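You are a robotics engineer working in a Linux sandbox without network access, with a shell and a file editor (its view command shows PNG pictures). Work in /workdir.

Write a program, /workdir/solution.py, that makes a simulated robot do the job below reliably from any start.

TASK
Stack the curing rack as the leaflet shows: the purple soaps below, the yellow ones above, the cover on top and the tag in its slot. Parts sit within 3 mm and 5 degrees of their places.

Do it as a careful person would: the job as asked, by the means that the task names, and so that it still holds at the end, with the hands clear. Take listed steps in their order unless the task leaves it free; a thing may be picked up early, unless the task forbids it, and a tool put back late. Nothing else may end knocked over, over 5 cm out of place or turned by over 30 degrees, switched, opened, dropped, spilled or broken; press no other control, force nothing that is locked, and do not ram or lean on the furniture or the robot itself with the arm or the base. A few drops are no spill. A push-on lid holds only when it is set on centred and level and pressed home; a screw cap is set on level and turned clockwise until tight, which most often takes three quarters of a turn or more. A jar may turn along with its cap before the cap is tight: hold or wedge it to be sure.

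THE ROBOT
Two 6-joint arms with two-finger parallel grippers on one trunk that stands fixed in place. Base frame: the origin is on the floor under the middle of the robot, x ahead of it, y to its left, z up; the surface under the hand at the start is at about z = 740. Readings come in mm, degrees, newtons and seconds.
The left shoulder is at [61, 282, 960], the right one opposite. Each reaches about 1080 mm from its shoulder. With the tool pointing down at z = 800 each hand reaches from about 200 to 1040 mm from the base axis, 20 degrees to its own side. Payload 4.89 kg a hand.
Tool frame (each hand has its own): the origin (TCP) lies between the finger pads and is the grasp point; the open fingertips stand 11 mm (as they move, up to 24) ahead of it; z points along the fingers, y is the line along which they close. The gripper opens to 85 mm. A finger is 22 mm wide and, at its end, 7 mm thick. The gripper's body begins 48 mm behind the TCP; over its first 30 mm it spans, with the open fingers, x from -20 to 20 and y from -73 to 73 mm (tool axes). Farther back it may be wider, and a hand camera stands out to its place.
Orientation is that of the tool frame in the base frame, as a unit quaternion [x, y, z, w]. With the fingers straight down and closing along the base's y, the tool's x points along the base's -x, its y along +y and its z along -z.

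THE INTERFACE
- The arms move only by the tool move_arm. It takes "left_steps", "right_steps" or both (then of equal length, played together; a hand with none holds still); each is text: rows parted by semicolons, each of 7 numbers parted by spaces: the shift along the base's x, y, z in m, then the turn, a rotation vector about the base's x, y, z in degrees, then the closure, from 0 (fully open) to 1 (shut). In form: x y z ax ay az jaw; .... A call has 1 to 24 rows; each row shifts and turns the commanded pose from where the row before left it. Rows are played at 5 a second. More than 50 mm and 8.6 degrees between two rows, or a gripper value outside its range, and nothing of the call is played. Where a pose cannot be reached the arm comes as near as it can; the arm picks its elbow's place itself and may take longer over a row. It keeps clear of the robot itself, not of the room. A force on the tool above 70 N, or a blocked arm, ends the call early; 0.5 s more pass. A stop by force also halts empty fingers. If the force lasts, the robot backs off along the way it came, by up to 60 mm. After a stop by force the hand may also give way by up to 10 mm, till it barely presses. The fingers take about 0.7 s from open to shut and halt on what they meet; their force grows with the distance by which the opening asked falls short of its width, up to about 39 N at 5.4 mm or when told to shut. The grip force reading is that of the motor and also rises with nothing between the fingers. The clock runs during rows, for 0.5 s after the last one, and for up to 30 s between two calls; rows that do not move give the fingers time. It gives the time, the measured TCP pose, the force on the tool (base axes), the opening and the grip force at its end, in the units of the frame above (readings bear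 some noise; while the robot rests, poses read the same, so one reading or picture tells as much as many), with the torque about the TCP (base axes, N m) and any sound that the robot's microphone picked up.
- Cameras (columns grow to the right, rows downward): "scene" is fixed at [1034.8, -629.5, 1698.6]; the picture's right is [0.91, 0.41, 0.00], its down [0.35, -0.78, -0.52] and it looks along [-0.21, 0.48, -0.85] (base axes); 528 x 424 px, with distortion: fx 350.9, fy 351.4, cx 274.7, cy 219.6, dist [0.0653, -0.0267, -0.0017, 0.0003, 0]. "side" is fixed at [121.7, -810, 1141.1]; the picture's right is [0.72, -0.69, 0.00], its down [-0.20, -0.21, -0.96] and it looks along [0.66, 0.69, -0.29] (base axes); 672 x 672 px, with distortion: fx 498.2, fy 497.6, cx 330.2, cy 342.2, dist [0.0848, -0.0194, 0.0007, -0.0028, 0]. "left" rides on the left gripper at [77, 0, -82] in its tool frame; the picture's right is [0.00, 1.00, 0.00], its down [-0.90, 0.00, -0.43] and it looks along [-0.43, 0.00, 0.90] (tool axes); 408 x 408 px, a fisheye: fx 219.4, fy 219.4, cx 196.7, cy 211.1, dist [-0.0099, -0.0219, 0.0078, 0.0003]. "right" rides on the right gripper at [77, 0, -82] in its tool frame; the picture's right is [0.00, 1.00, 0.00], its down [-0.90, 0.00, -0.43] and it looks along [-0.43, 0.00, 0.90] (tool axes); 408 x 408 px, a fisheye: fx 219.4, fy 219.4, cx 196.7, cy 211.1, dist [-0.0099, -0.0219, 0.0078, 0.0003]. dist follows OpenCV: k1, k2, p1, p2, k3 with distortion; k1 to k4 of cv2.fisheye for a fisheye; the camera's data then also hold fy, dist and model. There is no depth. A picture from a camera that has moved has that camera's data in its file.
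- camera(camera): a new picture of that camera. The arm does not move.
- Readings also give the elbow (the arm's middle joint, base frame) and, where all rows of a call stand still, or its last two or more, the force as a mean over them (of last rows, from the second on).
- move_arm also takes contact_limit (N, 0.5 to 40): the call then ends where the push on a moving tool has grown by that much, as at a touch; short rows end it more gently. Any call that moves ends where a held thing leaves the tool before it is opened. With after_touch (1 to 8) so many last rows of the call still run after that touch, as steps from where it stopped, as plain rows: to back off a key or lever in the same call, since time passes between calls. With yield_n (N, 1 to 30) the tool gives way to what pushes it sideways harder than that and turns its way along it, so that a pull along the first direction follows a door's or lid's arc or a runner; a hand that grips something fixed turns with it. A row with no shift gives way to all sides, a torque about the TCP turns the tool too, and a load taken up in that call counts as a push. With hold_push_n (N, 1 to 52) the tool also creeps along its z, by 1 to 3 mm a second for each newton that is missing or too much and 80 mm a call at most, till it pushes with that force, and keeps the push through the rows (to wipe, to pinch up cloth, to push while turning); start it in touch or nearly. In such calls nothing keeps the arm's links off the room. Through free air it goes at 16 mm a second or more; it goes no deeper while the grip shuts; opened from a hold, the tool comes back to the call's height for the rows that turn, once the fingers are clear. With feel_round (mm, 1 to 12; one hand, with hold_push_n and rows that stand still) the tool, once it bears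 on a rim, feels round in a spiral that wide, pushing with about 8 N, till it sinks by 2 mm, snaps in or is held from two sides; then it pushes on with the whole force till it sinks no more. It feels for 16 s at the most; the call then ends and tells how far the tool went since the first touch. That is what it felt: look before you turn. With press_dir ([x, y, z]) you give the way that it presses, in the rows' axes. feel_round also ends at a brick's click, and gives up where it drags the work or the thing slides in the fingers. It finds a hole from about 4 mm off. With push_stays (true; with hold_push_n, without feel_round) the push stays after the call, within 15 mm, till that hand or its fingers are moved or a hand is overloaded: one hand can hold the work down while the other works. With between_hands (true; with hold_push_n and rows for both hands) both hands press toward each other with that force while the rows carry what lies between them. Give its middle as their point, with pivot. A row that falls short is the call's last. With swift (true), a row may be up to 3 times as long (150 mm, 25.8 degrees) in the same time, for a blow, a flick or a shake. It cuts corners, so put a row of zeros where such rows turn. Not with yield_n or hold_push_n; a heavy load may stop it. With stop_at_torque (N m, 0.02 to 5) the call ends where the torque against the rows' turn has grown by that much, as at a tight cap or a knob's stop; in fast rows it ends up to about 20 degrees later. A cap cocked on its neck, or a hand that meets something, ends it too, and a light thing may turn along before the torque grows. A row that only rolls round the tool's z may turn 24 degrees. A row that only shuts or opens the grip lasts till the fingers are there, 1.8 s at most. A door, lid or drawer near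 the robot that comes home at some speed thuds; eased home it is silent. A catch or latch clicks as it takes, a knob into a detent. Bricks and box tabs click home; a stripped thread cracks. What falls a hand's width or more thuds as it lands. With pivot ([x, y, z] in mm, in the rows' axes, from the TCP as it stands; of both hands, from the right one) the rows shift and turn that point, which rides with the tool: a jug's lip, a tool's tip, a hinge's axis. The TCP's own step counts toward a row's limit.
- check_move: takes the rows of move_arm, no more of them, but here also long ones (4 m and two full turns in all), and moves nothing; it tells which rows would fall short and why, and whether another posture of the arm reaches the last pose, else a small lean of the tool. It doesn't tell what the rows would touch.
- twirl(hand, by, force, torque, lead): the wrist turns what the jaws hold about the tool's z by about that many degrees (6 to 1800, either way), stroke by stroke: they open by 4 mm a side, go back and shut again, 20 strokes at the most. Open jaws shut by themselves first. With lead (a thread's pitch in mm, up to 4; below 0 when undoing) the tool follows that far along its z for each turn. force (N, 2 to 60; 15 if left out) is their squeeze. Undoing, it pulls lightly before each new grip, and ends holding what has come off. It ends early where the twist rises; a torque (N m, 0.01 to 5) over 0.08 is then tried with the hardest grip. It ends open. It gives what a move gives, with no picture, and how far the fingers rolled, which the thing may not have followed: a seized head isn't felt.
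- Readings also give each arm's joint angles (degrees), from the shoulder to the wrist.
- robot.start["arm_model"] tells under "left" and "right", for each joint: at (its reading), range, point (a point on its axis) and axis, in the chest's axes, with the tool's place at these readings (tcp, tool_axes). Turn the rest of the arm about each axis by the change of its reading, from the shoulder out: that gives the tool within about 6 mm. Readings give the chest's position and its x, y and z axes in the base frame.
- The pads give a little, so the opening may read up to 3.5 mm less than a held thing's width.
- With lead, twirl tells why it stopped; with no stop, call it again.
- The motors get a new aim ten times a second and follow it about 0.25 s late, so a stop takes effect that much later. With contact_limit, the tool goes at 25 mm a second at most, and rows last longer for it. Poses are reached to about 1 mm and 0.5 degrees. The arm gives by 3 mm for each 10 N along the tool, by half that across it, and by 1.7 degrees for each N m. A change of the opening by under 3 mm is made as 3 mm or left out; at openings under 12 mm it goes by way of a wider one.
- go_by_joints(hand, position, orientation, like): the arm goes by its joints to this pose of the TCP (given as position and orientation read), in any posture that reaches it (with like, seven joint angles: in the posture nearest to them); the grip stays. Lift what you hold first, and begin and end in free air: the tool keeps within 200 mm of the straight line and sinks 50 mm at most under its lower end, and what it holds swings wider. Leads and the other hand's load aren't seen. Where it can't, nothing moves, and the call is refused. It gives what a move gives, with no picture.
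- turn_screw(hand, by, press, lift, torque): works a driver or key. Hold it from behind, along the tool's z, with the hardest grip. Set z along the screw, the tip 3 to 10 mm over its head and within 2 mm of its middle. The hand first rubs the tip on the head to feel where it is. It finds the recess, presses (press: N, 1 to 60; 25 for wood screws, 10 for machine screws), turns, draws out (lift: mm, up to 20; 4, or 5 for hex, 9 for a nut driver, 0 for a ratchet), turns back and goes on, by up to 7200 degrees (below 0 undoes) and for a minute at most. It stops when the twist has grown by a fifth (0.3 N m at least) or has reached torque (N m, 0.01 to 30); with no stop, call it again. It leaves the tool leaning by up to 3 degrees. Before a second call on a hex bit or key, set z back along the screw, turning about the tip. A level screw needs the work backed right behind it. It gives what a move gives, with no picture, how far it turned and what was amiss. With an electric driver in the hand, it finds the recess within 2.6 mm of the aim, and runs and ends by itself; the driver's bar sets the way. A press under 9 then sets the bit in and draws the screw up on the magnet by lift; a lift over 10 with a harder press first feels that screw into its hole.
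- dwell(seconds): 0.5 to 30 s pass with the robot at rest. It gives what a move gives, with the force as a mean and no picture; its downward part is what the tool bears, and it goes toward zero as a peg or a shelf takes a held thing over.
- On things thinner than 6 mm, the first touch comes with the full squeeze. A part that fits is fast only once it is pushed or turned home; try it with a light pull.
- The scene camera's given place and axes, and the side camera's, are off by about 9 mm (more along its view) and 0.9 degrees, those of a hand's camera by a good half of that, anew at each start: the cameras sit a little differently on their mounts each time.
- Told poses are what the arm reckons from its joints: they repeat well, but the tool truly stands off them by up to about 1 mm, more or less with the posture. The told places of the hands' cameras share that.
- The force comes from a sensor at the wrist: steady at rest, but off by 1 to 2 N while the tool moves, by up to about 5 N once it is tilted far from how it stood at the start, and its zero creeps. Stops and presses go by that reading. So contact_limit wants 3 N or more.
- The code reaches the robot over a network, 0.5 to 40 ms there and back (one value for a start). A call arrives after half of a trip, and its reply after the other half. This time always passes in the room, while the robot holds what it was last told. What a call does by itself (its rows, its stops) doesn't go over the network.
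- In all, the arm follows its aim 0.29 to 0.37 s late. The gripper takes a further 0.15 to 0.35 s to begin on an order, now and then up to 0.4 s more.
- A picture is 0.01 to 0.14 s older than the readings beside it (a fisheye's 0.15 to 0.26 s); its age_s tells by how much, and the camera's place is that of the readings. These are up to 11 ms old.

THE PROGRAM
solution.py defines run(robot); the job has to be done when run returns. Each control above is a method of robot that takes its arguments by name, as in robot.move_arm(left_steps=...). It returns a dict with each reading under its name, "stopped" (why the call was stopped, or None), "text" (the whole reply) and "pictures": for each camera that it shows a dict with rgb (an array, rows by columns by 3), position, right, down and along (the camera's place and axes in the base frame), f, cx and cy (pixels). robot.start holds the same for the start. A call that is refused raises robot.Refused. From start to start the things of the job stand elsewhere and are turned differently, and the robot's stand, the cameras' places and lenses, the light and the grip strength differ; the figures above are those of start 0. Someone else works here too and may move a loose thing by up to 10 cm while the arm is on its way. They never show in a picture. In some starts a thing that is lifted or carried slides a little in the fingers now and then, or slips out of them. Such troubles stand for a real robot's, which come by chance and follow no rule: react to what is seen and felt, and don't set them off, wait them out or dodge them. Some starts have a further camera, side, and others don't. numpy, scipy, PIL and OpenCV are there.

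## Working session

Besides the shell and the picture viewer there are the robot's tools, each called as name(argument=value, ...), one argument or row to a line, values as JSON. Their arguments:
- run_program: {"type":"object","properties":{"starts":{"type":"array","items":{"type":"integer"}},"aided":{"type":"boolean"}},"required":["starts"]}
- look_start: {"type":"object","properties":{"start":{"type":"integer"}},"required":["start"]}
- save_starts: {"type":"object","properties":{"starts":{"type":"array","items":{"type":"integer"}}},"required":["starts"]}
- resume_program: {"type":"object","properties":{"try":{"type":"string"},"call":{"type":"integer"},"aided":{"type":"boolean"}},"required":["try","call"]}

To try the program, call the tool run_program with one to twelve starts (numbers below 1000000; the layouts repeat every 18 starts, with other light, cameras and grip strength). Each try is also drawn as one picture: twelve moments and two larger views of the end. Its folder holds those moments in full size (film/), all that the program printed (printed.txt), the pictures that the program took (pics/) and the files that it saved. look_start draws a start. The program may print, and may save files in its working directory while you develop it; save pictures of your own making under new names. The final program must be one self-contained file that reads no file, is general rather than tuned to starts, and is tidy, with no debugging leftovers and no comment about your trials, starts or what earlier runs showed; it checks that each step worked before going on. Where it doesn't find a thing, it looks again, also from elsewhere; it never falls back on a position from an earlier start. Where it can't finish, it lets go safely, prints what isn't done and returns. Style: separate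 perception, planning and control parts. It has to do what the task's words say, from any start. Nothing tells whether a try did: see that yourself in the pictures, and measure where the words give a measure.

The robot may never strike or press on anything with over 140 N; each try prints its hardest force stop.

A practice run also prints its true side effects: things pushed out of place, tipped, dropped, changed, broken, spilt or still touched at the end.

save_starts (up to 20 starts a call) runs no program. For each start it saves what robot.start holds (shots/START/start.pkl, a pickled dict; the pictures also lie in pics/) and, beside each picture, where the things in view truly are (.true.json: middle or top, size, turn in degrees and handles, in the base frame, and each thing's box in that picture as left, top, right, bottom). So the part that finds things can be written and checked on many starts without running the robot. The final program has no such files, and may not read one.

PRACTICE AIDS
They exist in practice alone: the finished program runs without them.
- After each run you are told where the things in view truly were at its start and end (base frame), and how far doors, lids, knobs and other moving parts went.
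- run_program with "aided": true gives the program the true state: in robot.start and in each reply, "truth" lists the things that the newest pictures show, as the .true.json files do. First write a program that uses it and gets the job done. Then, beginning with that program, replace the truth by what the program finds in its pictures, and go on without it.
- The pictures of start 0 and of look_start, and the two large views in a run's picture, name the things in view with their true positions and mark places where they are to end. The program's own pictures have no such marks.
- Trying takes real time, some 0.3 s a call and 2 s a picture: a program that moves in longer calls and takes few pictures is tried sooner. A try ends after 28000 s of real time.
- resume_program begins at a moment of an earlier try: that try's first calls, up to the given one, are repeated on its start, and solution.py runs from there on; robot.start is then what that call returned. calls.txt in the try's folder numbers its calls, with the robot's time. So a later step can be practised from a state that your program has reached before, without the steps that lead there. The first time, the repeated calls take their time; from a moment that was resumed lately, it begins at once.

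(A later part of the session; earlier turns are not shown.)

```bash
cd /workdir && cat src/30_perception.py
```

```text
# ======================================================================================
# Perception: pictures in, poses of parts out
# ======================================================================================

MAT_HUE = (-0.22, -0.10)  # the logarithms of red and of blue over green


def ramp(values, low, high):
    return np.clip((values - low) / (high - low), 0, 1)


def sample(image, pixels):
    """The image's values between its pixels, zero outside of it."""
    flat = np.asarray(pixels, np.float32).reshape(-1, 2)
    padded = np.concatenate([flat, np.zeros((-len(flat) % 1024 + 1024, 2), np.float32)])
    values = cv2.remap(image, padded.reshape(-1, 1024, 2), None, cv2.INTER_LINEAR)
    return values.reshape(len(padded), -1)[:len(flat)].reshape(pixels.shape[:-1] + image.shape[2:])


def mat_pixels(red, blue, bright):
    """A mask of the pixels that show the mat: the greenest of the large areas, if its hue is about the mat's."""
    lit = (bright > 45) & (np.abs(red - MAT_HUE[0]) < 0.3) & (np.abs(blue - MAT_HUE[1]) < 0.3)
    if lit.sum() < 4000:
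        return np.zeros_like(lit)
    hue = np.sort(red[lit])[2000]
    for width in (0.06, 0.06, 0.06, 0.1):
        mat = lit & (np.abs(red - hue) < width)
        hue = np.median(red[mat])
    return mat & (hue < MAT_HUE[0] + 0.22)


def colour_maps(rgb, casts):
    """How much each pixel looks like each of the kit's colours.

    The mat gives the white balance; `casts` gathers what it has given in this camera's pictures.
    """
    smooth = cv2.GaussianBlur(rgb, (0, 0), 0.6)
    logs = np.log(smooth + 4)
    red, blue, bright = logs[..., 0] - logs[..., 1], logs[..., 2] - logs[..., 1], smooth.max(2)
    mat, level = mat_pixels(red, blue, bright), 110.0
    if mat.sum() > 2000:
        casts.append((np.median(red[mat]) - MAT_HUE[0], np.median(blue[mat]) - MAT_HUE[1]))
        level = np.median(bright[mat])
    if casts:
        red, blue = (hue - cast for hue, cast in zip((red, blue), np.median(casts, 0)))
    lit, warm = ramp(bright, 0.15 * level, 0.3 * level), ramp(red, -0.12, -0.04)
    maps = np.empty((GREEN + 1,) + red.shape, np.float32)
    maps[RED] = lit * ramp(red + 0.3 * blue, 0.16, 0.26) * ramp(-blue, -0.1, 0.0)
    teal = lit * ramp(-red, 0.29, 0.39) * ramp(blue, -0.35, -0.2)
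    maps[TEAL] = cv2.morphologyEx(teal, cv2.MORPH_CLOSE, np.ones((9, 9)))
    maps[PURPLE] = lit * warm * ramp(blue, -0.02, 0.1) * ramp(bright, 0.35 * level, 0.55 * level)
    maps[YELLOW] = lit * warm * ramp(-blue - 2.2 * red, 0.12, 0.35) * ramp(-blue, 0.18, 0.3)
    maps[GREEN] = lit * (1 - warm) * ramp(blue, -0.35, -0.25) * (1 - maps[TEAL])
    return maps


class Mount:
    """How a camera truly sits against where it is told to be, and the colour casts of its pictures."""

    def __init__(self):
        self.error = np.zeros(6)
        self.calibrated = False
        self.on_tool = None
        self.casts = []

    def riding(self, told, tool):
        """The told pose of a hand's camera, kept rigid against the tool so that both share their errors."""
        if self.on_tool is None:
            self.on_tool = inverse(tool) @ told
        return tool @ self.on_tool

    def pose(self, error=None):
        error = self.error if error is None else error
        return frame(error[:3], turn(error[3:]))


class View:
    """One picture. For a hand's camera it also knows where the hand's own fingers hide things."""

    FIELD = np.radians(59.0)

    def __init__(self, picture, mount, tool=None, opening=FULL_OPENING):
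        axes = np.column_stack([picture["right"], picture["down"], picture["along"]])
        told = frame(picture["position"], Rotation.from_matrix(axes).as_matrix())
        self.told = told if tool is None else mount.riding(told, tool)
        self.mount, self.tool = mount, tool
        self.focal = np.array([picture["f"], picture.get("fy", picture["f"])], float)
        self.centre = np.array([picture["cx"], picture["cy"]], float)
        self.fisheye = picture.get("model") == "fisheye"
        self.lens = np.concatenate([np.ravel(picture.get("dist", [])), np.zeros(5)])[:5]
        rgb = np.asarray(picture["rgb"], np.float32)
        self.colours = colour_maps(rgb, mount.casts)
        self.tones = cv2.GaussianBlur(np.sqrt(rgb + 10), (0, 0), 0.7)
        self.own = Boxes.join([] if tool is None else [fingers(round(opening)).at(tool), PALM.at(tool)])

    @property
    def pose(self):
        return self.told @ self.mount.pose()

    @property
    def eye(self):
        return self.pose[:3, 3]

    def project(self, points, pose=None):
        """The pixels of points; far outside the picture for those that are out of view."""
        pose = self.pose if pose is None else pose
        local = (points - pose[:3, 3]) @ pose[:3, :3]
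        off_axis = np.maximum(norm(local[..., :2]), 1e-9)
        angle = np.arctan2(off_axis, local[..., 2])
        k = self.lens
        if self.fisheye:
            s = angle ** 2
            radius = angle * (1 + s * (k[0] + s * (k[1] + s * (k[2] + s * k[3]))))
        else:
            s = np.tan(np.minimum(angle, 0.9)) ** 2
            radius = np.where(angle < 0.9, np.sqrt(s) * (1 + s * (k[0] + s * (k[1] + s * k[4]))), 10.0)
        return self.centre + self.focal * local[..., :2] * (radius / off_axis)[..., None]

    def rays(self, step):
        """The directions of every so many pixels of a hand camera's picture."""
        height, width = self.tones.shape[:2]
        grid = np.stack(np.meshgrid(np.arange(0, width, step), np.arange(0, height, step)), -1) + (step - 1) / 2
        flat, angles = (grid - self.centre) / self.focal, np.linspace(0, 1.4, 100)
        angle = np.interp(norm(flat), angles * np.polyval([*self.lens[3::-1], 1], angles ** 2), angles)[..., None]
        return np.concatenate([unit(flat) * np.sin(angle), np.cos(angle)], -1) @ self.pose[:3, :3].T

    def covers(self, points, margin=2.0):
        """Which points lie in the picture and are not behind the hand's own fingers."""
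        pixels, rays = self.project(points), unit(points - self.eye)
        size = np.array(self.tones.shape[1::-1])
        inside = (pixels > 3).all(1) & (pixels < size - 4).all(1) & (rays @ self.pose[:3, 2] > np.cos(self.FIELD))
        hidden = self.own.grown(margin).cast(self.eye, rays, np.zeros(len(self.own.half), bool))[0]
        return inside & (hidden > norm(points - self.eye))

    def open_area(self):
        """A mask of the pixels that show the room and not the hand."""
        height, width = self.tones.shape[:2]
        mask = np.ones((height, width), np.float32)
        if self.tool is not None:
            pixels = np.stack(np.meshgrid(np.arange(width), np.arange(height)), -1)
            mask[norm((pixels - self.centre) / self.focal) > self.FIELD - 0.03] = 0
            weights = np.linspace(0, 1, 5)[:, None, None, None]
            for corners in self.own.grown(3.0).corners().reshape(-1, 8, 3):
                points = (corners[:, None] * weights + corners * (1 - weights)).reshape(-1, 3)
                cv2.fillConvexPoly(mask, cv2.convexHull(self.project(points).astype(np.int32)), 0)
        return mask


class Scene:
    """Parts gathered for casting rays at them."""

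    def __init__(self, parts):
        self.boxes = Boxes.join(part.shape.boxes.at(part.pose) for part in parts)
        self.round = np.concatenate([part.shape.round for part in parts])
        self.colours = np.concatenate([part.shape.colours for part in parts] + [[-1]])

    def cast(self, eye, points):
        """Depth, colour and normal of what is first met on the way to each point."""
        depth, which, normal = self.boxes.cast(eye, unit(points - eye), self.round)
        return np.minimum(depth, 1e4), self.colours[which], normal


def visible_edges(part, view, others):
    """The points of a part's edges that a view should show, the ways across them in the picture,
    and whether the part's tell-tale colour begins there (1), ends there (-1) or neither (0)."""
    eye = view.eye
    outline = part.shape.outline(apply(inverse(part.pose), eye))
    outline = outline[view.covers(apply(part.pose, outline[:, 0]))]
    points, tangents = apply(part.pose, outline[:, 0]), outline[:, 1] @ part.pose[:3, :3].T
    distance = norm(points - eye)
    sideways = np.cross(tangents, unit(points - eye))
    aside = unit(sideways) * (0.7 * distance / view.focal[0])[:, None]
    scene = Scene([part] + [other for other in others if other is not part])
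    one, other = scene.cast(eye, points + aside), scene.cast(eye, points - aside)
    differs = (one[1] != other[1]) | ((one[2] * other[2]).sum(1) < 0.9) | (np.abs(one[0] - other[0]) > 12)
    keep = differs & (scene.cast(eye, points)[0] > distance - 0.8) & (norm(sideways) > 0.25)
    pixels = view.project(points)
    across = unit(view.project(points + 0.1 * tangents) - pixels)[:, ::-1] * (1, -1)
    across *= np.sign((across * (view.project(points + aside) - pixels)).sum(1))[:, None]
    begins = (one[1] == part.shape.key).astype(int) - (other[1] == part.shape.key)
    return part.shape.rounded(outline[keep], apply(inverse(part.pose), eye)), across[keep], begins[keep]


class Trace:
    """The contrast that a view shows along lines across the expected edges of a part.

    Neighbouring lines err alike, so all of a view's lines together count as WORTH at the most.
    """

    STEP = 0.5
    WORTH = 40

    def __init__(self, part, view, others, reach):
        self.part, self.view = part, view
        self.local, self.across, begins = visible_edges(part, view, others)
        self.pixels = view.project(apply(part.pose, self.local))
        self.slack = np.maximum(0.8, 0.5 * view.focal[0] / norm(apply(part.pose, self.local) - view.eye))
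        self.worth = np.full(len(self.local), self.WORTH / max(len(self.local), 100))
        self.offsets = np.arange(-reach - 0.5, reach + 0.6, self.STEP)
        steps = np.arange(-reach - 1.5, reach + 1.6, self.STEP)
        lines = self.pixels[:, None] + steps[:, None] * self.across[:, None]
        along = self.across[:, None, ::-1] * (1, -1)
        tones = sum(sample(view.tones, lines + shift * along) for shift in (-1, 0, 1)) / 3
        self.contrast = norm(tones[:, 4:] - tones[:, :-4])
        lines, colour = lines[:, 2:-2], view.colours[part.shape.key]
        step = sample(colour, lines + 2 * self.across[:, None]) - sample(colour, lines - 2 * self.across[:, None])
        self.support = np.where(begins[:, None] != 0, 0.2 + 0.8 * ramp(begins[:, None] * step, 0.05, 0.4), 1.0)

    def offsets_for(self, pose, camera=None):
        """How far the edges would lie from where they were expected, for other poses."""
        return ((self.view.project(apply(pose, self.local), camera) - self.pixels) * self.across).sum(1)

    def peaks(self, reach):
        """The offset of the likeliest edge on each line, and a weight: zero where there is none."""
        before, at, after = self.contrast[:, :-2], self.contrast[:, 1:-1], self.contrast[:, 2:]
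        offsets = self.offsets[1:-1]
        merit = self.support[:, 1:-1] * at * (at >= before) * (at > after) * np.exp(-(offsets / reach) ** 2)
        rows, best = np.arange(len(at)), merit.argmax(1)
        before, at, after = before[rows, best], at[rows, best], after[rows, best]
        fine = 0.5 * self.STEP * (before - after) / np.minimum(before + after - 2 * at, -1e-6)
        weight = ramp(at, 0.25, 1.2) * self.support[rows, best + 1] * (merit[rows, best] > 0)
        return offsets[best] + np.clip(fine, -0.5, 0.5), weight


Fit = namedtuple("Fit", "pose share count")


def varied(pose, change, axes):
    return moved(pose, axes @ change[:3], axes @ change[3:])


def align(part, views, others, spread, axes):
    """Searches within the spread for the pose whose edges meet the most contrast."""
    traces = [Trace(part, view, others, 14) for view in views]
    contrast = np.concatenate([trace.contrast for trace in traces])
    if len(contrast) < 10:
        return part.pose
    merit = np.concatenate([trace.support for trace in traces]) * contrast / (contrast + 1.0)
    slopes = np.column_stack([np.concatenate([t.offsets_for(varied(part.pose, step, axes)) for t in traces])
                              for step in 0.1 * np.diag(spread)]) / 0.1
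    rows = np.arange(len(merit))[::1 + len(merit) // 300]
    dice = np.random.default_rng(0)
    elite = np.zeros((1, 6))
    for width, blur in ((1.0, 3.0), (0.4, 2.0), (0.2, 1.0), (0.08, 0.5), (0.04, 0.5)):
        smooth = cv2.GaussianBlur(merit, (21, 1), blur)
        tries = np.concatenate([elite, elite[dice.integers(len(elite), size=900)] + width * dice.normal(size=(900, 6))])
        columns = np.rint((tries @ slopes[rows].T - traces[0].offsets[0]) / Trace.STEP).astype(int)
        scores = smooth[rows, np.clip(columns, 0, merit.shape[1] - 1)].mean(1) - 0.002 * (tries ** 2).sum(1)
        elite = tries[np.argsort(-scores)[:12]]
    return varied(part.pose, elite[0] * spread, axes)


def fit(part, views, others, spread, axes=np.eye(3), search=True):
    """Fits a part to the edges in views. `spread`: how far off it may be, along and about the axes."""
    spread = np.asarray(spread, float)
    trial = Part(part.shape, part.pose)
    others = [other for other in others if other is not part]
    if search:
        trial.pose = align(trial, views, others, spread, axes)
    for reach in (2.5, 1.5, 1.2):
        traces = [Trace(trial, view, others, 3) for view in views]
        seen, weight = (np.concatenate(v) for v in zip(*(trace.peaks(reach) for trace in traces)))
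        if len(seen) < 10:
            return Fit(part.pose, 0.0, len(seen))
        slopes = np.column_stack([np.concatenate([t.offsets_for(varied(trial.pose, step, axes)) for t in traces])
                                  for step in 0.01 * np.eye(6)]) / 0.01
        strayed = np.concatenate([axes.T @ v for v in difference(part.pose, trial.pose)])
        change, worth = np.zeros(6), np.concatenate([trace.worth for trace in traces])
        for _ in range(6):
            trust = worth * weight / (1 + ((slopes @ change - seen) / (0.35 * reach)) ** 2) ** 2
            change = np.linalg.solve(slopes.T * trust @ slopes + np.diag(spread ** -2),
                                     slopes.T @ (trust * seen) - strayed / spread ** 2)
        trial.pose = varied(trial.pose, change, axes)
    slack = np.concatenate([trace.slack for trace in traces])
    return Fit(trial.pose, np.mean((np.abs(slopes @ change - seen) < slack) & (weight > 0.1)), len(seen))


def calibrate(mount, part, views):
    """Finds the mount's error and the pose of a part that lies level on the mat from views of it.

    Returns the share of the part's edges that the views then bear out.
    """
    level_ = frame((*part.position[:2], BENCH_HEIGHT + MAT_THICKNESS), turn(heading(part.pose[:3, 0]) * Z))
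    spread, values = np.array([5, 5, 9, 0.5, 0.5, 0.5, 30, 30, 0.8, 0.15, 0.15, 5]), np.zeros(12)

    def misses(guess):
< truncated lines 288-497 >
..., spins.reshape(count, 30, 3, 3) @ turns[best, None]
        best = np.arange(count), scores(positions, turns, marks).argmax(1)
        positions, turns = positions[best], turns[best]
    kept = []
    for score, pose in sorted(zip(scores(positions, turns, marks), map(frame, positions, turns)), key=lambda m: -m[0]):
        if all(max(misfit(Part(shape, pose), other)) > 8 for _, other in kept):
            kept.append((score, pose))
    return kept[:4]


def best_views(part, views, count=6):
    """The views in which a part looks largest."""
    def area(view):
        eye = apply(inverse(part.pose), view.eye)
        return np.abs(eye) @ (1 / part.shape.size) / norm(eye) ** 3

    showing = [view for view in views if view.covers(apply(part.pose, part.shape.inside[:40])).mean() > 0.4]
    return sorted(showing, key=area, reverse=True)[:count]


class Sighting(namedtuple("Sighting", "shape pose edges colour count")):
    """A fitted pose, and how well the part's edges and its colour bear it out."""

    @property
    def merit(self):
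        return self.edges + self.colour / 2

    @property
    def convincing(self):
        return self.merit > 0.85 or (self.edges > (0.3 if self.shape is TAG else 0.52) and self.colour > 0.2)

    @property
    def plausible(self):
        """Whether it is good enough for a part that was expected just there; the tag's edge shows little colour."""
        coloured = self.colour > 0.35 or self.shape is TAG
        return self.convincing or (self.edges > 0.3 and self.colour > 0.6) or (self.edges > 0.45 and coloured)


def sight(part, views, others, spread, axes=np.eye(3)):
    """Fits a part to views, from where it is believed to be and by a wider search, and keeps the better."""
    if not views:
        return Sighting(part.shape, part.pose, 0.0, 0.0, 0)
    others = [other for other in others if other is not part]
    sightings = []
    for search_ in (False, True):
        pose, share, count = fit(part, views, others, spread, axes, search_)
        if part.shape is POST:
            pose = moved(part.pose, pose[:3, 3] - part.position, np.degrees(cross(part.pose[:3, 2], pose[:3, 2])))
        sightings.append(Sighting(part.shape, pose, share, likeness(Part(part.shape, pose), views, others), count))
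    return max(sightings, key=lambda sighting: sighting.merit)


def find_base(mat, views):
    """The base's rough pose, or None. Each view is searched by itself, so the cameras need not be calibrated."""
    sightings = []
    for view in views:
        volume = Volume([view], mat.pose, np.add(MAT_HALF, 60), np.arange(0, 37, 6), 3.0, 650)
        sightings += [sight(Part(BASE, pose), [view], [], (4, 4, 8, 0.7, 0.7, 2)) for pose in proposals(BASE, volume)[:3]]
    clear = [seen for seen in sightings if seen.convincing and seen.count > 300]
    return max(clear, key=lambda seen: seen.edges + seen.colour).pose if clear else None


def resting_spread(shape):
    """How far a part may rest from a level pose that is roughly right."""
    tilt = 6.0 if shape in SOAPS else 1.5
    return (4, 4, 4, tilt, tilt, 3.0 if shape in DECKS else 6.0)


def has_room(part, others, overlap):
    """Whether a part overlaps none of the others by more than so many mm."""
    return part.hull().gap(Boxes.join(other.hull() for other in others), 1.0) > -overlap


def search(shape, wanted, volume, views, known):
    """Looks for so many parts of a kind, resting level, that are not among the known ones."""
    waiting, found = [Part(shape, pose) for pose in proposals(shape, volume)], []
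    for _ in range(6):
        alike = [other for other in known + found if other.shape is shape]
        waiting = [part for part in waiting if has_room(part, alike, 8.0)]
        batch, waiting = waiting[:wanted + 2], waiting[wanted + 2:]
        sightings = []
        for part in batch:
            chosen = best_views(part, views)
            part.pose = sight(part, chosen, known + found, resting_spread(shape)).pose
            sightings.append(sight(part, chosen, known + found, resting_spread(shape)))
        for sighting in sorted((s for s in sightings if s.convincing), key=lambda s: -s.merit):
            part = Part(shape, sighting.pose)
            if len(found) < wanted and has_room(part, known + found, 3.0):
                found.append(part)
        if len(found) == wanted:
            break
    return found


def sight_tumbled(part, views, others):
    """Fits a part that may lie at any slant, from a rough pose."""
    for spread in (4.0, 2.5, 1.5):
        slant = 100 * spread / part.shape.size.max()
        seen = sight(part, best_views(part, views), others, (spread, spread, spread, slant, slant, slant))
        part = Part(part.shape, seen.pose)
    return seen


def sight_leaning(part, views, others):
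    """Fits a part that may have been knocked aslant in its seat; a post tips about its foot."""
    if part.shape is not POST:
        return sight_tumbled(part, views, others)
    foot = part.position - POST_BODY / 2 * Z
    tipped = [Part(POST, frame(foot + 0.17 * lean * Z, turn(lean * turn(way * Z) @ X)) @ frame(-foot) @ part.pose)
              for lean in (8, 15, 22, 30) for way in range(0, 360, 30)]
    tipped.sort(key=lambda post: -likeness(post, views, others))
    return max((sight(post, views, others, (2, 2, 2, 3, 3, 3)) for post in tipped[:3]), key=lambda seen: seen.merit)


def search_tumbled(shape, bench, views):
    """Looks for one more part of a kind, at any height and slant."""
    poses = tumbled_proposals(shape, Surplus(views, bench, shape.key), bench.mat)[:8]
    sightings = [sight_tumbled(Part(shape, pose), views, bench.things()) for pose in poses]
    for seen in sorted(sightings, key=lambda seen: -seen.merit):
        part, clear = Part(shape, seen.pose), seen.convincing and seen.edges > 0.58 and seen.count > 250
        if clear and has_room(part, bench.all(shape), 0.7 * shape.size.min()):
            return part
    return None


def sight_at_rest(part, views, others, mat):
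    """Fits a loose part; it is taken to lie level on the mat unless the views speak against that."""
    views, others = best_views(part, views), [other for other in others if other is not part]
    free = sight(part, views, others, np.array(resting_spread(part.shape)) / 2)
    axis = free.pose[:3, np.abs(free.pose[2, :3]).argmax()]
    level_ = moved(free.pose, spin=np.degrees(cross(axis * np.sign(axis[2]), Z)))
    level_ = moved(level_, (mat.position[2] - part.shape.hull.at(level_).corners()[:, 2].min()) * Z)
    flat = sight(Part(part.shape, level_), views, others, (2, 2, 0.1, 0.02, 0.02, 2))
    return flat if flat.merit > free.merit - (0.2 if part.shape is TAG else 0.06) else free


def sight_near(part, view, others, doubt):
    """Fits a loose part in a near view; it lies as level as believed unless the view clearly speaks against that."""
    seen = sight(part, [view], others, (doubt, doubt, 0.5, 0.3, 0.3, 1.2 * doubt))
    if seen.edges > 0.7 or part.shape is TAG:
        return seen
    aslant = sight(part, [view], others, (doubt, doubt, 2, 3, 3, 1.2 * doubt))
    return aslant if aslant.edges > seen.edges + 0.2 else seen


def sight_in_hand(part, view, others):
    """Fits a held part, which can slide and swing between the pads; a soap can also sit cocked there.

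    One view tells little of small slides, and nothing sure of a part that is half hidden by others,
    so the part is taken to lie as believed unless it clearly doesn't.
    """
    axes, others = view.tool[:3, :3], [other for other in others if other is not part]
    _, share, count = fit(part, [view], others, (0.6, 1.0, 0.6, 0.4, 0.3, 0.4), axes, search=False)
    still = Sighting(part.shape, part.pose, share, likeness(part, [view], others), count)
    if still.edges > 0.78 or count < 0.75 * len(visible_edges(part, view, [])[0]):
        return still
    slid, turns = sight(part, [view], others, (5, 1.0, 5, 0.4, 1.0, 0.4), axes), Y
    if part.shape is not POST:
        swung = sight(part, [view], others, (5, 1.0, 5, 0.4, 6.0, 0.4), axes)
        slid = swung if swung.edges > slid.edges + 0.05 else slid
    if part.shape in SOAPS:
        cocked = sight(part, [view], others, (3, 1.0, 3, 2.5, 1.0, 2.5), axes)
        slid, turns = (cocked, np.ones(3)) if cocked.edges > slid.edges + 0.2 else (slid, turns)
    shift, spin = (axes.T @ change for change in difference(part.pose, slid.pose))
    slid = slid._replace(pose=moved(part.pose, axes @ (shift * (1, 0, 1)), axes @ (spin * turns)))
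    corners = part.shape.hull.corners()
    stride = norm(view.project(apply(slid.pose, corners)) - view.project(apply(part.pose, corners))).max()
    return slid if slid.edges > max(0.45, still.edges + 0.22) and stride > 2.5 else still


def stands_of(parts):
    """The holders that upright posts and an upright tag come in."""
    return [Part(HOLDERS[part.shape], part.pose @ (np.eye(4) if part.pose[2, 2] > 0 else HALF_TURNS[0]))
            for part in parts if part.shape in HOLDERS and abs(part.pose[2, 2]) > 0.95]


def orient_tag(tag, views, mat):
    """Turns the tag's pose so that its z points to the printed side, and its x away from the robot or down."""
    if tag.pose[2, 2] < 0.95:
        line = np.array([(0, y, z) for y in range(-28, 29, 2) for z in range(7, 17, 2)])
        upper, lower = (sum(sample(view.tones, view.project(apply(tag.pose, side * line))).mean()
                            for view in best_views(tag, views, 3)) for side in (1, -1))
        tag.pose = tag.pose @ (HALF_TURNS[0] if lower > upper else np.eye(4))
    if tag.pose[:3, 0] @ (mat.pose[:3, 0] - 3 * Z) < 0:
        tag.pose = tag.pose @ HALF_TURNS[2]


def misfit(part, pose):
    """How far a part is from a pose, in mm and in degrees, whichever of its like sides is up."""
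    if part.shape is POST:
        angle = np.degrees(np.arccos(min(1.0, abs(part.pose[:3, 2] @ pose[:3, 2]))))
    else:
        angle = min(norm(difference(part.pose, pose @ alike)[1]) for alike in part.shape.alike)
    return norm(part.position - pose[:3, 3]), angle


def astray(part, pose, doubt=0.0):
    """Whether a pose, measured with so many mm of doubt, lies too far from the place where a part belongs."""
    distance, angle = misfit(part, pose)
    return distance > 2.8 + doubt or angle > 4.5


def volume_over(bench, views, floor=0.0):
    return Volume(views, bench.mat.pose @ frame((60, 0, floor)), (330, 620), np.arange(-6, 97, 6), 3.0, 650)


def follow_mat(bench, views):
    """Fits the mat to near views of it."""
    mat, pose = bench.mat, find_mat(views)
    mat.pose = mat.pose if pose is None else pose
    for spread in (12, 3):
        mat.pose = fit(mat, views[:12], [], (spread, spread, 1e-3, 1e-3, 1e-3, spread / 6)).pose


def follow_rack(bench, views):
    """Fits the rack by its top deck, and searches for it nearby if it has been moved."""
    deck = bench.top_deck()
    believed = deck.pose

    def fitted(pose):
        bench.shift(deck, min((pose @ alike for alike in deck.shape.alike),
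                              key=lambda twin: norm(difference(believed, twin)[1])))
        for spread in (4, 1.5):
            seen = sight(deck, best_views(deck, views), bench.things(), (spread, spread, 0.5, 0.05, 0.05, spread / 2))
            bench.shift(deck, seen.pose)
        return seen

    best = fitted(believed)
    if not best.convincing:
        volume = volume_over(bench, views, believed[2, 3] - bench.mat.position[2])
        near = [pose for pose in proposals(deck.shape, volume) if norm(pose[:3, 3] - believed[:3, 3]) < 200]
        best = max([best] + [fitted(pose) for pose in near[:6]], key=lambda seen: seen.merit)
    bench.shift(deck, best.pose if best.convincing else believed)


def review_seats(bench, views, seats):
    """Empties those of the seats whose parts the views clearly show astray or gone, and returns them."""
    emptied = []
    for seat in seats:
        part, others = bench.seated[seat], bench.things(without=[bench.seated[seat]])
        showing = best_views(part, views)
        if not showing:
            continue
        still = fit(part, showing, others, (0.8, 0.8, 0.5, 0.8, 0.8, 0.8), search=False)
        seen = sight(part, showing, others, (3, 3, 3, 3, 3, 3))
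        if seen.edges < 0.5 and part.shape is not TAG:
            leaning = sight_tumbled(part, showing, others)
            seen = leaning if leaning.edges > 0.65 else seen
        if seen.convincing and seen.count > 100 and seen.edges > still.share + 0.2 and astray(part, seen.pose, 2.0):
            part.pose = seen.pose
            del bench.seated[seat]
        elif gone(part, showing, others) and still.share < 0.5:
            bench.forget(part)
        emptied += [] if seat in bench.seated else [seat]
    return emptied


def find_in_seats(bench, views):
    """Looks whether parts that are lacking have come to lie in the seats that wait for them."""
    for seat in bench.waiting():
        part = Part(seat.shape, bench.place_of(seat))
        if seat.shape in bench.lacking() and has_room(part, bench.loose(), 3.0):
            seen = sight(part, best_views(part, views), bench.things(), (1, 1, 1, 1, 1, 1))
            if seen.convincing and seen.count > 250 and not astray(part, seen.pose, -0.8):
                bench.parts.append(part)
                bench.seated[seat] = part


def find_lacking(bench, views):
    """Searches for the parts that are lacking: first among those that rest level, then among the fallen."""
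    volume, new = volume_over(bench, views), []
    for shape, count in bench.lacking().items():
        found = search(shape, count, volume, views, bench.parts)
        bench.parts += found
        new += found
    for part in new:
        others = bench.things() + stands_of(new)
        seen = sight_at_rest(part, views, others, bench.mat)
        aslant = sight_tumbled(part, views, others) if seen.edges < 0.7 else seen
        part.pose = (aslant if aslant.edges > seen.edges + 0.15 else seen).pose
    stands = [stand for stand in stands_of(new)
              if all(norm(stand.position - other.position) > 15 for other in bench.stands)]
    bench.stands = (bench.stands + stands)[:KIT[POST] + KIT[TAG]]
    for shape in bench.lacking() if bench.base else []:
        while shape in bench.lacking() and (part := search_tumbled(shape, bench, views)):
            bench.parts.append(part)


def take_stock(bench, views):
    """Brings what is believed into line with the views, and searches for the parts that are lacking."""
    if bench.base:
        follow_rack(bench, views)
        review_seats(bench, views, bench.open_seats())
    for part in bench.loose():
        seen = sight_at_rest(part, views, bench.things(), bench.mat)
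        part.pose = seen.pose
        if not seen.convincing:
            bench.forget(part)
    if bench.base:
        find_in_seats(bench, views)
    if bench.lacking():
        find_lacking(bench, views)
    for tag in bench.loose(TAG):
        orient_tag(tag, views, bench.mat)
```

```bash
cd /workdir && cat src/60_job.py
```

```text
# ======================================================================================
# Control: looking round, taking and placing, and the job as a whole
# ======================================================================================

def locate_mat(robot, arms):
    """The mat's pose from the first pictures, else from new ones with the hands tilted this way and that."""
    pictures = robot.start["pictures"]
    views = [View(picture, arms[name].mount, arms[name].tool) if name in HANDS else View(picture, Mount())
             for name, picture in pictures.items()]
    for spin in (25 * X, -25 * X, -25 * Y, 25 * Y):
        pose = find_mat(views)
        if pose is not None:
            return pose
        for arm in arms.values():
            home = arm.aim
            arm.slide(moved(home, spin=spin))
            views.append(arm.view())
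            arm.slide(home)
    return find_mat(views)


class Lookout:
    """Takes the pictures that keep the belief about the bench true."""

    def __init__(self, crew):
        self.crew, self.bench = crew, crew.bench
        self.rounds = itertools.count()
        self.doubted = []

    def survey(self):
        """Views of the whole bench; each time they are taken from other places than the time before."""
        crew, mat, views = self.crew, self.bench.mat.pose, []
        height = max([290] + [part.top - mat[2, 3] + 170 for part in self.bench.parts])
        ys, rows = [((400, 240, 80, -80, -240, -400), ((-230, -90), (40, 60))),
                    ((460, 320, 160, 10, -160, -320, -480), ((-40, -130), (110, 160)))][next(self.rounds) % 2]
        stations = [((x, y, height), (aim, 0.95 * y, 0)) for n, y in enumerate(ys) for x, aim in rows[::(-1) ** n]]
        for arm in crew.arms.values():
            mine = [(apply(mat, eye), apply(mat, target)) for eye, target in stations
                    if crew.nearer(apply(mat, (0, eye[1], 0))) is arm]
            if mine:
                crew.park(crew.other(arm))
            views += filter(None, (crew.look(arm, eye, target) for eye, target in mine))
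        return views

    def calibrate(self, arm, base, views):
        """Looks at the base with the hand turned this way and that, to learn how its camera sits."""
        self.crew.park(self.crew.other(arm))
        more = []
        for twist in (-120, -75, -30, 15, 60, 105):
            eye = base.position + turn(twist * Z) @ (-70 if twist % 2 else -20, 0, 230)
            more += filter(None, [self.crew.look(arm, eye, base.position, twists=(twist, twist - 20, twist + 20))])
        own = best_views(base, more + [view for view in views if view.mount is arm.mount], 10)
        arm.mount.calibrated = len(own) > 4 and calibrate(arm.mount, Part(BASE, base.pose), own) > 0.6
        return more

    def get_acquainted(self):
        """Calibrates the hands' cameras and finds the kit; it looks again while anything is lacking."""
        bench = self.bench
        for _ in range(3):
            views = self.survey()
            used = [arm for arm in self.crew.arms.values() if any(view.mount is arm.mount for view in views)]
            raw = [arm for arm in used if not arm.mount.calibrated]
            if raw:
                bench.parts, bench.stands = [], []
                pose = find_base(bench.mat, views)
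                for arm in raw if pose is not None else []:
                    views += self.calibrate(arm, Part(BASE, pose), views)
                follow_mat(bench, views)
            take_stock(bench, views)
            if not bench.lacking() and all(arm.mount.calibrated for arm in used):
                return

    def look_round(self):
        """Finds everything anew; it looks a second time, from elsewhere, if anything is lacking."""
        views = []
        for _ in range(2):
            views = self.survey() + views
            take_stock(self.bench, views)
            if not self.bench.lacking():
                return

    def follow(self, part, seen):
        if not seen.plausible:
            raise Trouble(f"the {part.shape.name} is not where it was")
        self.bench.shift(part, seen.pose)

    def check_part(self, part, view, doubt):
        """Measures where a loose part lies, which is known to within about so many mm."""
        self.follow(part, sight_near(part, view, self.bench.things(), doubt))

    def check_rack(self, deck, view):
        """Measures where the rack stands, if the view shows enough of its top deck."""
        if len(visible_edges(deck, view, self.bench.things())[0]) > 90:
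            self.follow(deck, sight(deck, [view], self.bench.things(), (2.5, 2.5, 0.5, 0.05, 0.05, 1)))

    def preview(self, arm, tool):
        """Measures the rack with the empty hand, from over the pose in which a deck will hide it."""
        self.crew.travel(arm, over_rack(self.crew.space(arm), self.bench, tool, 70))
        self.check_rack(self.bench.top_deck(), arm.view())

    def check_surroundings(self, view, without):
        """Makes sure that no loose thing near the hand has been moved."""
        for part in self.bench.loose():
            near = norm((part.position - view.tool[:3, 3])[:2]) < 220
            if near and part not in self.doubted + [without] and gone(part, [view], self.bench.things()):
                self.doubted.append(part)
                raise Trouble(f"a {part.shape.name} nearby has been moved")

    def check_load(self, arm, view):
        """Measures how the part lies in the hand. The tag held by its faces shows too little of itself for that."""
        part = arm.load
        if arm.opening > 5:
            seen = sight_in_hand(part, view, self.bench.things())
            if seen.colour < 0.2:
                raise Trouble(f"the {part.shape.name} can't be made out in the hand")
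            part.pose = seen.pose
            arm.carry(part)

    def check_seated(self, part, arm):
        """Makes sure that a part which has been let go sits where it should."""
        view = arm.view()
        seen = sight(part, [view], self.bench.things(), (2, 2, 2, 2, 2, 2))
        if seen.convincing and astray(part, seen.pose):
            part.pose = seen.pose
            raise Trouble(f"the {part.shape.name} sits off its place")
        if not seen.convincing and seen.colour < 0.5:
            raise Trouble(f"the {part.shape.name} did not stay in its place")

    def review(self, seats):
        """Looks at the rack from both sides of its front, and makes sure that these seats are still filled."""
        crew, base, views = self.crew, self.bench.base, []
        arm, top = crew.nearer(base.position), self.bench.top_deck().top - base.position[2]
        crew.park(crew.other(arm))
        for side in (1, -1):
            eye, target = apply(base.pose, [(-170, 110 * side, top / 2 + 190), (0, 20 * side, top / 2 + 20)])
            views += filter(None, [crew.look(arm, eye, target)])
        follow_rack(self.bench, views)
        for seat in review_seats(self.bench, views, seats):
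            raise Trouble(f"the seat of {seat.name} is not filled as it should be")


class Job:
    """Takes the parts and sets them in their places, and recovers from what goes wrong."""

    TOUCH = 6.0
    PATIENCE = 6

    def __init__(self, arms, bench):
        self.arms, self.bench = arms, bench
        self.crew = Crew(arms, bench)
        self.lookout = Lookout(self.crew)
        self.origin, self.tried, self.reviewed = None, [], False

    def approach(self, arm, part, hold):
        """Brings the open hand over a part. False where it lies too far from the plan for that hold."""
        crew, planned = self.crew, part.pose

        def as_planned():
            distance, angle = misfit(part, planned)
            return distance < 4.5 and angle < 2.5

        if arm.opening < FULL_OPENING - 3:
            arm.set_opening(FULL_OPENING)
        crew.travel(arm, over_part(crew.space(arm), self.bench, part, hold.tool))
        view = arm.view()
        self.lookout.check_part(part, view, 4.0)
        self.lookout.check_surroundings(view, part)
        if not as_planned():
            return False
        if hold.opening < arm.opening - 3:
            arm.set_opening(hold.opening)
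        crew.travel(arm, clear_of(part, part.pose @ inverse(planned) @ hold.tool, 8))
        self.lookout.check_part(part, arm.view(), 2.0)
        return as_planned()

    def push_along(self, arm, part, width, shift):
        """Pushes a part with the open fingers that stand to both sides of it, and centres them on it again."""
        start, way, play = arm.aim, unit(shift), (arm.opening - width) / 2
        arm.slide(moved(start, shift + play * way), step=3, limit=self.TOUCH + 2)
        pushed = max(0.0, difference(start, arm.aim)[0] @ way - play) * way
        part.pose = moved(part.pose, pushed)
        self.crew.slide(arm, moved(start, pushed), step=3)

    def grasp(self, arm, part, hold, shove):
        """Goes down over a part, shuts the fingers, which centre it between them, and lifts it."""
        nominal = inverse(hold.tool) @ hold.pose
        goal, thin = part.pose @ inverse(nominal), lies_thin(part.shape, part.pose)
        self.crew.slide(arm, moved(goal, 3 * thin * Z), step=4, limit=self.TOUCH + 2)
        if shove is not None:
            self.push_along(arm, part, hold.grasp.width, shove)
        if thin:
            arm.slide(moved(goal, -8 * Z), step=1, limit=self.TOUCH - 2)
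            arm.slide(moved(arm.aim, (fingertip(arm.opening) - fingertip(hold.grasp.width)) * goal[:3, 2]))
        shift, spin = difference(nominal, inverse(arm.tool) @ part.pose)
        arm.set_opening(0)
        width = arm.opening
        if arm.shut or not -3.5 < width - hold.grasp.width < 2.5:
            arm.set_opening(hold.opening)
            raise Trouble(f"the fingers closed to {width} mm on the {part.shape.name}")
        arm.load, arm.grip = part, moved(nominal, shift * (1, 0, 1), spin * (0, 1, 0))
        self.origin = hold._replace(pose=arm.tool @ arm.grip)
        self.crew.slide(arm, lifted(arm.aim), step=5)

    def lower(self, arm, pose, depth, offsets, leeway):
        """Lowers the load till it touches, at each offset from a pose in turn. True once it has gone in."""
        for offset in offsets:
            above = arm.holding_at(pose, offset + (depth + 3) * Z)
            self.crew.slide(arm, above, step=3, limit=self.TOUCH + 2)
            arm.trim(above)
            touched = arm.slide(moved(arm.aim, -(depth + 12) * Z), step=1.5, limit=self.TOUCH)
            height = arm.load.position[2] - pose[2, 3]
            if touched and height < leeway:
                return True
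            self.crew.slide(arm, moved(arm.aim, (depth + 3 - height) * Z), step=3)
        return False

    def gauge(self, arm, pose, depth):
        """Touches the tag down on the rim beside its slot, to learn how far it has slid down in the fingers."""
        tag, above = arm.load, arm.holding_at(pose, SLOT_RIM * pose[:3, 0] + (depth + 18) * Z)
        self.crew.slide(arm, above, step=4, limit=self.TOUCH + 2)
        if arm.slide(moved(above, -24 * Z), step=1.5, limit=self.TOUCH) is None:
            raise Trouble("the tag meets nothing beside its slot")
        tag.pose = moved(tag.pose, (pose[2, 3] + depth - 0.5 - tag.position[2]) * Z)
        arm.carry(tag)
        self.crew.slide(arm, moved(arm.aim, 6 * Z), step=3)

    def release(self, arm, pose, opening):
        part = arm.load
        arm.carry(None)
        arm.set_opening(opening)
        part.pose = pose
        self.crew.slide(arm, clear_of(part, arm.aim, 20), step=6)

    def seat(self, arm, seat, facing, opening):
        """Brings the load over its seat, lines it up by sight and feels it in."""
        crew, lookout, part, deck = self.crew, self.lookout, arm.load, self.bench.deck_of(seat)

        def place():
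            return self.bench.place_of(seat) @ facing

        def look():
            view = arm.view()
            lookout.check_load(arm, view)
            if part.shape is not COVER:
                lookout.check_rack(deck, view)

        for offsets, leeway in probes(part.shape, place()):
            crew.travel(arm, over_rack(crew.space(arm), self.bench, arm.holding_at(place())))
            look()
            crew.travel(arm, arm.holding_at(place(), (seat.depth + 18) * Z))
            if part.shape is TAG:
                self.gauge(arm, place(), seat.depth)
            crew.slide(arm, arm.holding_at(place(), (seat.depth + 6) * Z), step=4, limit=self.TOUCH + 2)
            look()
            if self.lower(arm, place(), seat.depth, offsets, leeway):
                break
            crew.slide(arm, arm.holding_at(place(), (seat.depth + 18) * Z), step=4)
        else:
            raise Trouble(f"the {part.shape.name} does not go in")
        self.release(arm, place(), opening)
        lookout.check_seated(part, arm)
        self.bench.seated[seat] = part

    def set_down(self, arm, pose, opening):
        """Sets the load down on the bench, or back into its holder, and lets go when it bears on something."""
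        holder = any(norm(stand.position - pose[:3, 3]) < 10 for stand in self.bench.stands)
        depth, inside = HOLDER_DEPTH if holder else 0.0, False
        self.crew.travel(arm, arm.holding_at(pose, (depth + 30) * Z))
        with contextlib.suppress(Trouble):
            self.lookout.check_load(arm, arm.view())
            inside = holder and any(self.lower(arm, pose, depth, *probe) for probe in probes(arm.load.shape, pose)[1:])
        if not inside:
            arm.slide(arm.holding_at(pose, 12 * Z), step=4, limit=self.TOUCH)
            arm.slide(arm.holding_at(pose, -12 * Z), step=1.5, limit=self.TOUCH)
        self.release(arm, pose, opening)

    def step(self):
        """Makes one move towards filling the seats that are next."""
        seats = self.bench.waiting()
        if seats[0].shape in DECKS and not self.reviewed:
            self.lookout.review(self.bench.open_seats())
            self.reviewed = True
        kinematics = {hand: arm.kinematics for hand, arm in self.arms.items()}
        usable = [hand for hand, arm in self.arms.items() if arm.mount.calibrated]
        planner = Planner(self.bench, kinematics, usable, self.tried)
        move = planner.next_move(seats) if self.bench.base else None
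        if move is None:
            raise Trouble(f"no {seats[0].shape.name} can be brought to its place")
        arm = self.arms[move.pick.hand]
        self.crew.park(self.crew.other(arm))
        self.tried.append(move.pick)
        if move.seat and move.seat.shape in DECKS:
            self.lookout.preview(arm, move.place.tool)
        if self.approach(arm, move.part, move.pick):
            self.grasp(arm, move.part, move.pick, planner.shove(move.part, move.pick))
            facing = inverse(move.place.pose) @ move.place.tool @ inverse(move.pick.tool) @ move.pick.pose
            if move.seat:
                self.seat(arm, move.seat, facing, move.place.opening)
            else:
                self.set_down(arm, move.place.pose @ facing, move.place.opening)
        self.tried.pop()

    def free_hands(self):
        """Puts back what a hand still holds, and lifts the hands clear."""
        for arm in self.arms.values():
            if arm.load is not None and not arm.shut:
                with contextlib.suppress(Trouble):
                    self.crew.withdraw(arm)
                    self.set_down(arm, self.origin.pose, self.origin.opening)
            if arm.load is not None and not arm.shut:
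                with contextlib.suppress(Trouble):
                    arm.slide(moved(arm.aim, (BENCH_HEIGHT - arm.aim[2, 3]) * Z), step=3, limit=self.TOUCH)
                    self.release(arm, arm.load.pose, self.origin.opening)
            if arm.load is not None:
                self.bench.forget(arm.load)
                arm.carry(None)
            self.crew.withdraw(arm)
            if arm.opening < FULL_OPENING - 3:
                arm.set_opening(FULL_OPENING)

    def work(self):
        """Fills seat after seat, till all are filled or too many moves in a row have brought no progress."""
        prepare, most, futile = self.lookout.get_acquainted, 0, 0
        while self.bench.waiting() and futile < self.PATIENCE:
            try:
                if prepare:
                    prepare()
                    prepare = None
                if self.bench.waiting():
                    self.step()
                if not self.bench.waiting():
                    self.lookout.review(STEPS[0] + STEPS[-1])
                futile += 0.25
            except Trouble as trouble:
                print(f"Trouble: {trouble}.")
                futile += 1
                self.free_hands()
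                prepare, self.reviewed = prepare or self.lookout.look_round, False
            if len(self.bench.seated) > most:
                most, futile = len(self.bench.seated), 0
                self.lookout.doubted, self.tried, self.reviewed = [], [], False


def run(robot):
    arms = {hand: Arm(robot, hand) for hand in HANDS}
    empty = [seat for seats in STEPS for seat in seats]
    try:
        mat = locate_mat(robot, arms)
        if mat is None:
            raise Trouble("the mat with the kit is not in sight")
        job = Job(arms, Bench(mat))
        try:
            job.work()
        finally:
            empty = [seat for seat in empty if seat not in job.bench.seated]
        for arm in arms.values():
            job.crew.park(arm)
    except Trouble as trouble:
        print(f"Trouble: {trouble}.")
    print("Not done: " + ", ".join(seat.name for seat in empty) + "." if empty else "The rack is stacked.")
```

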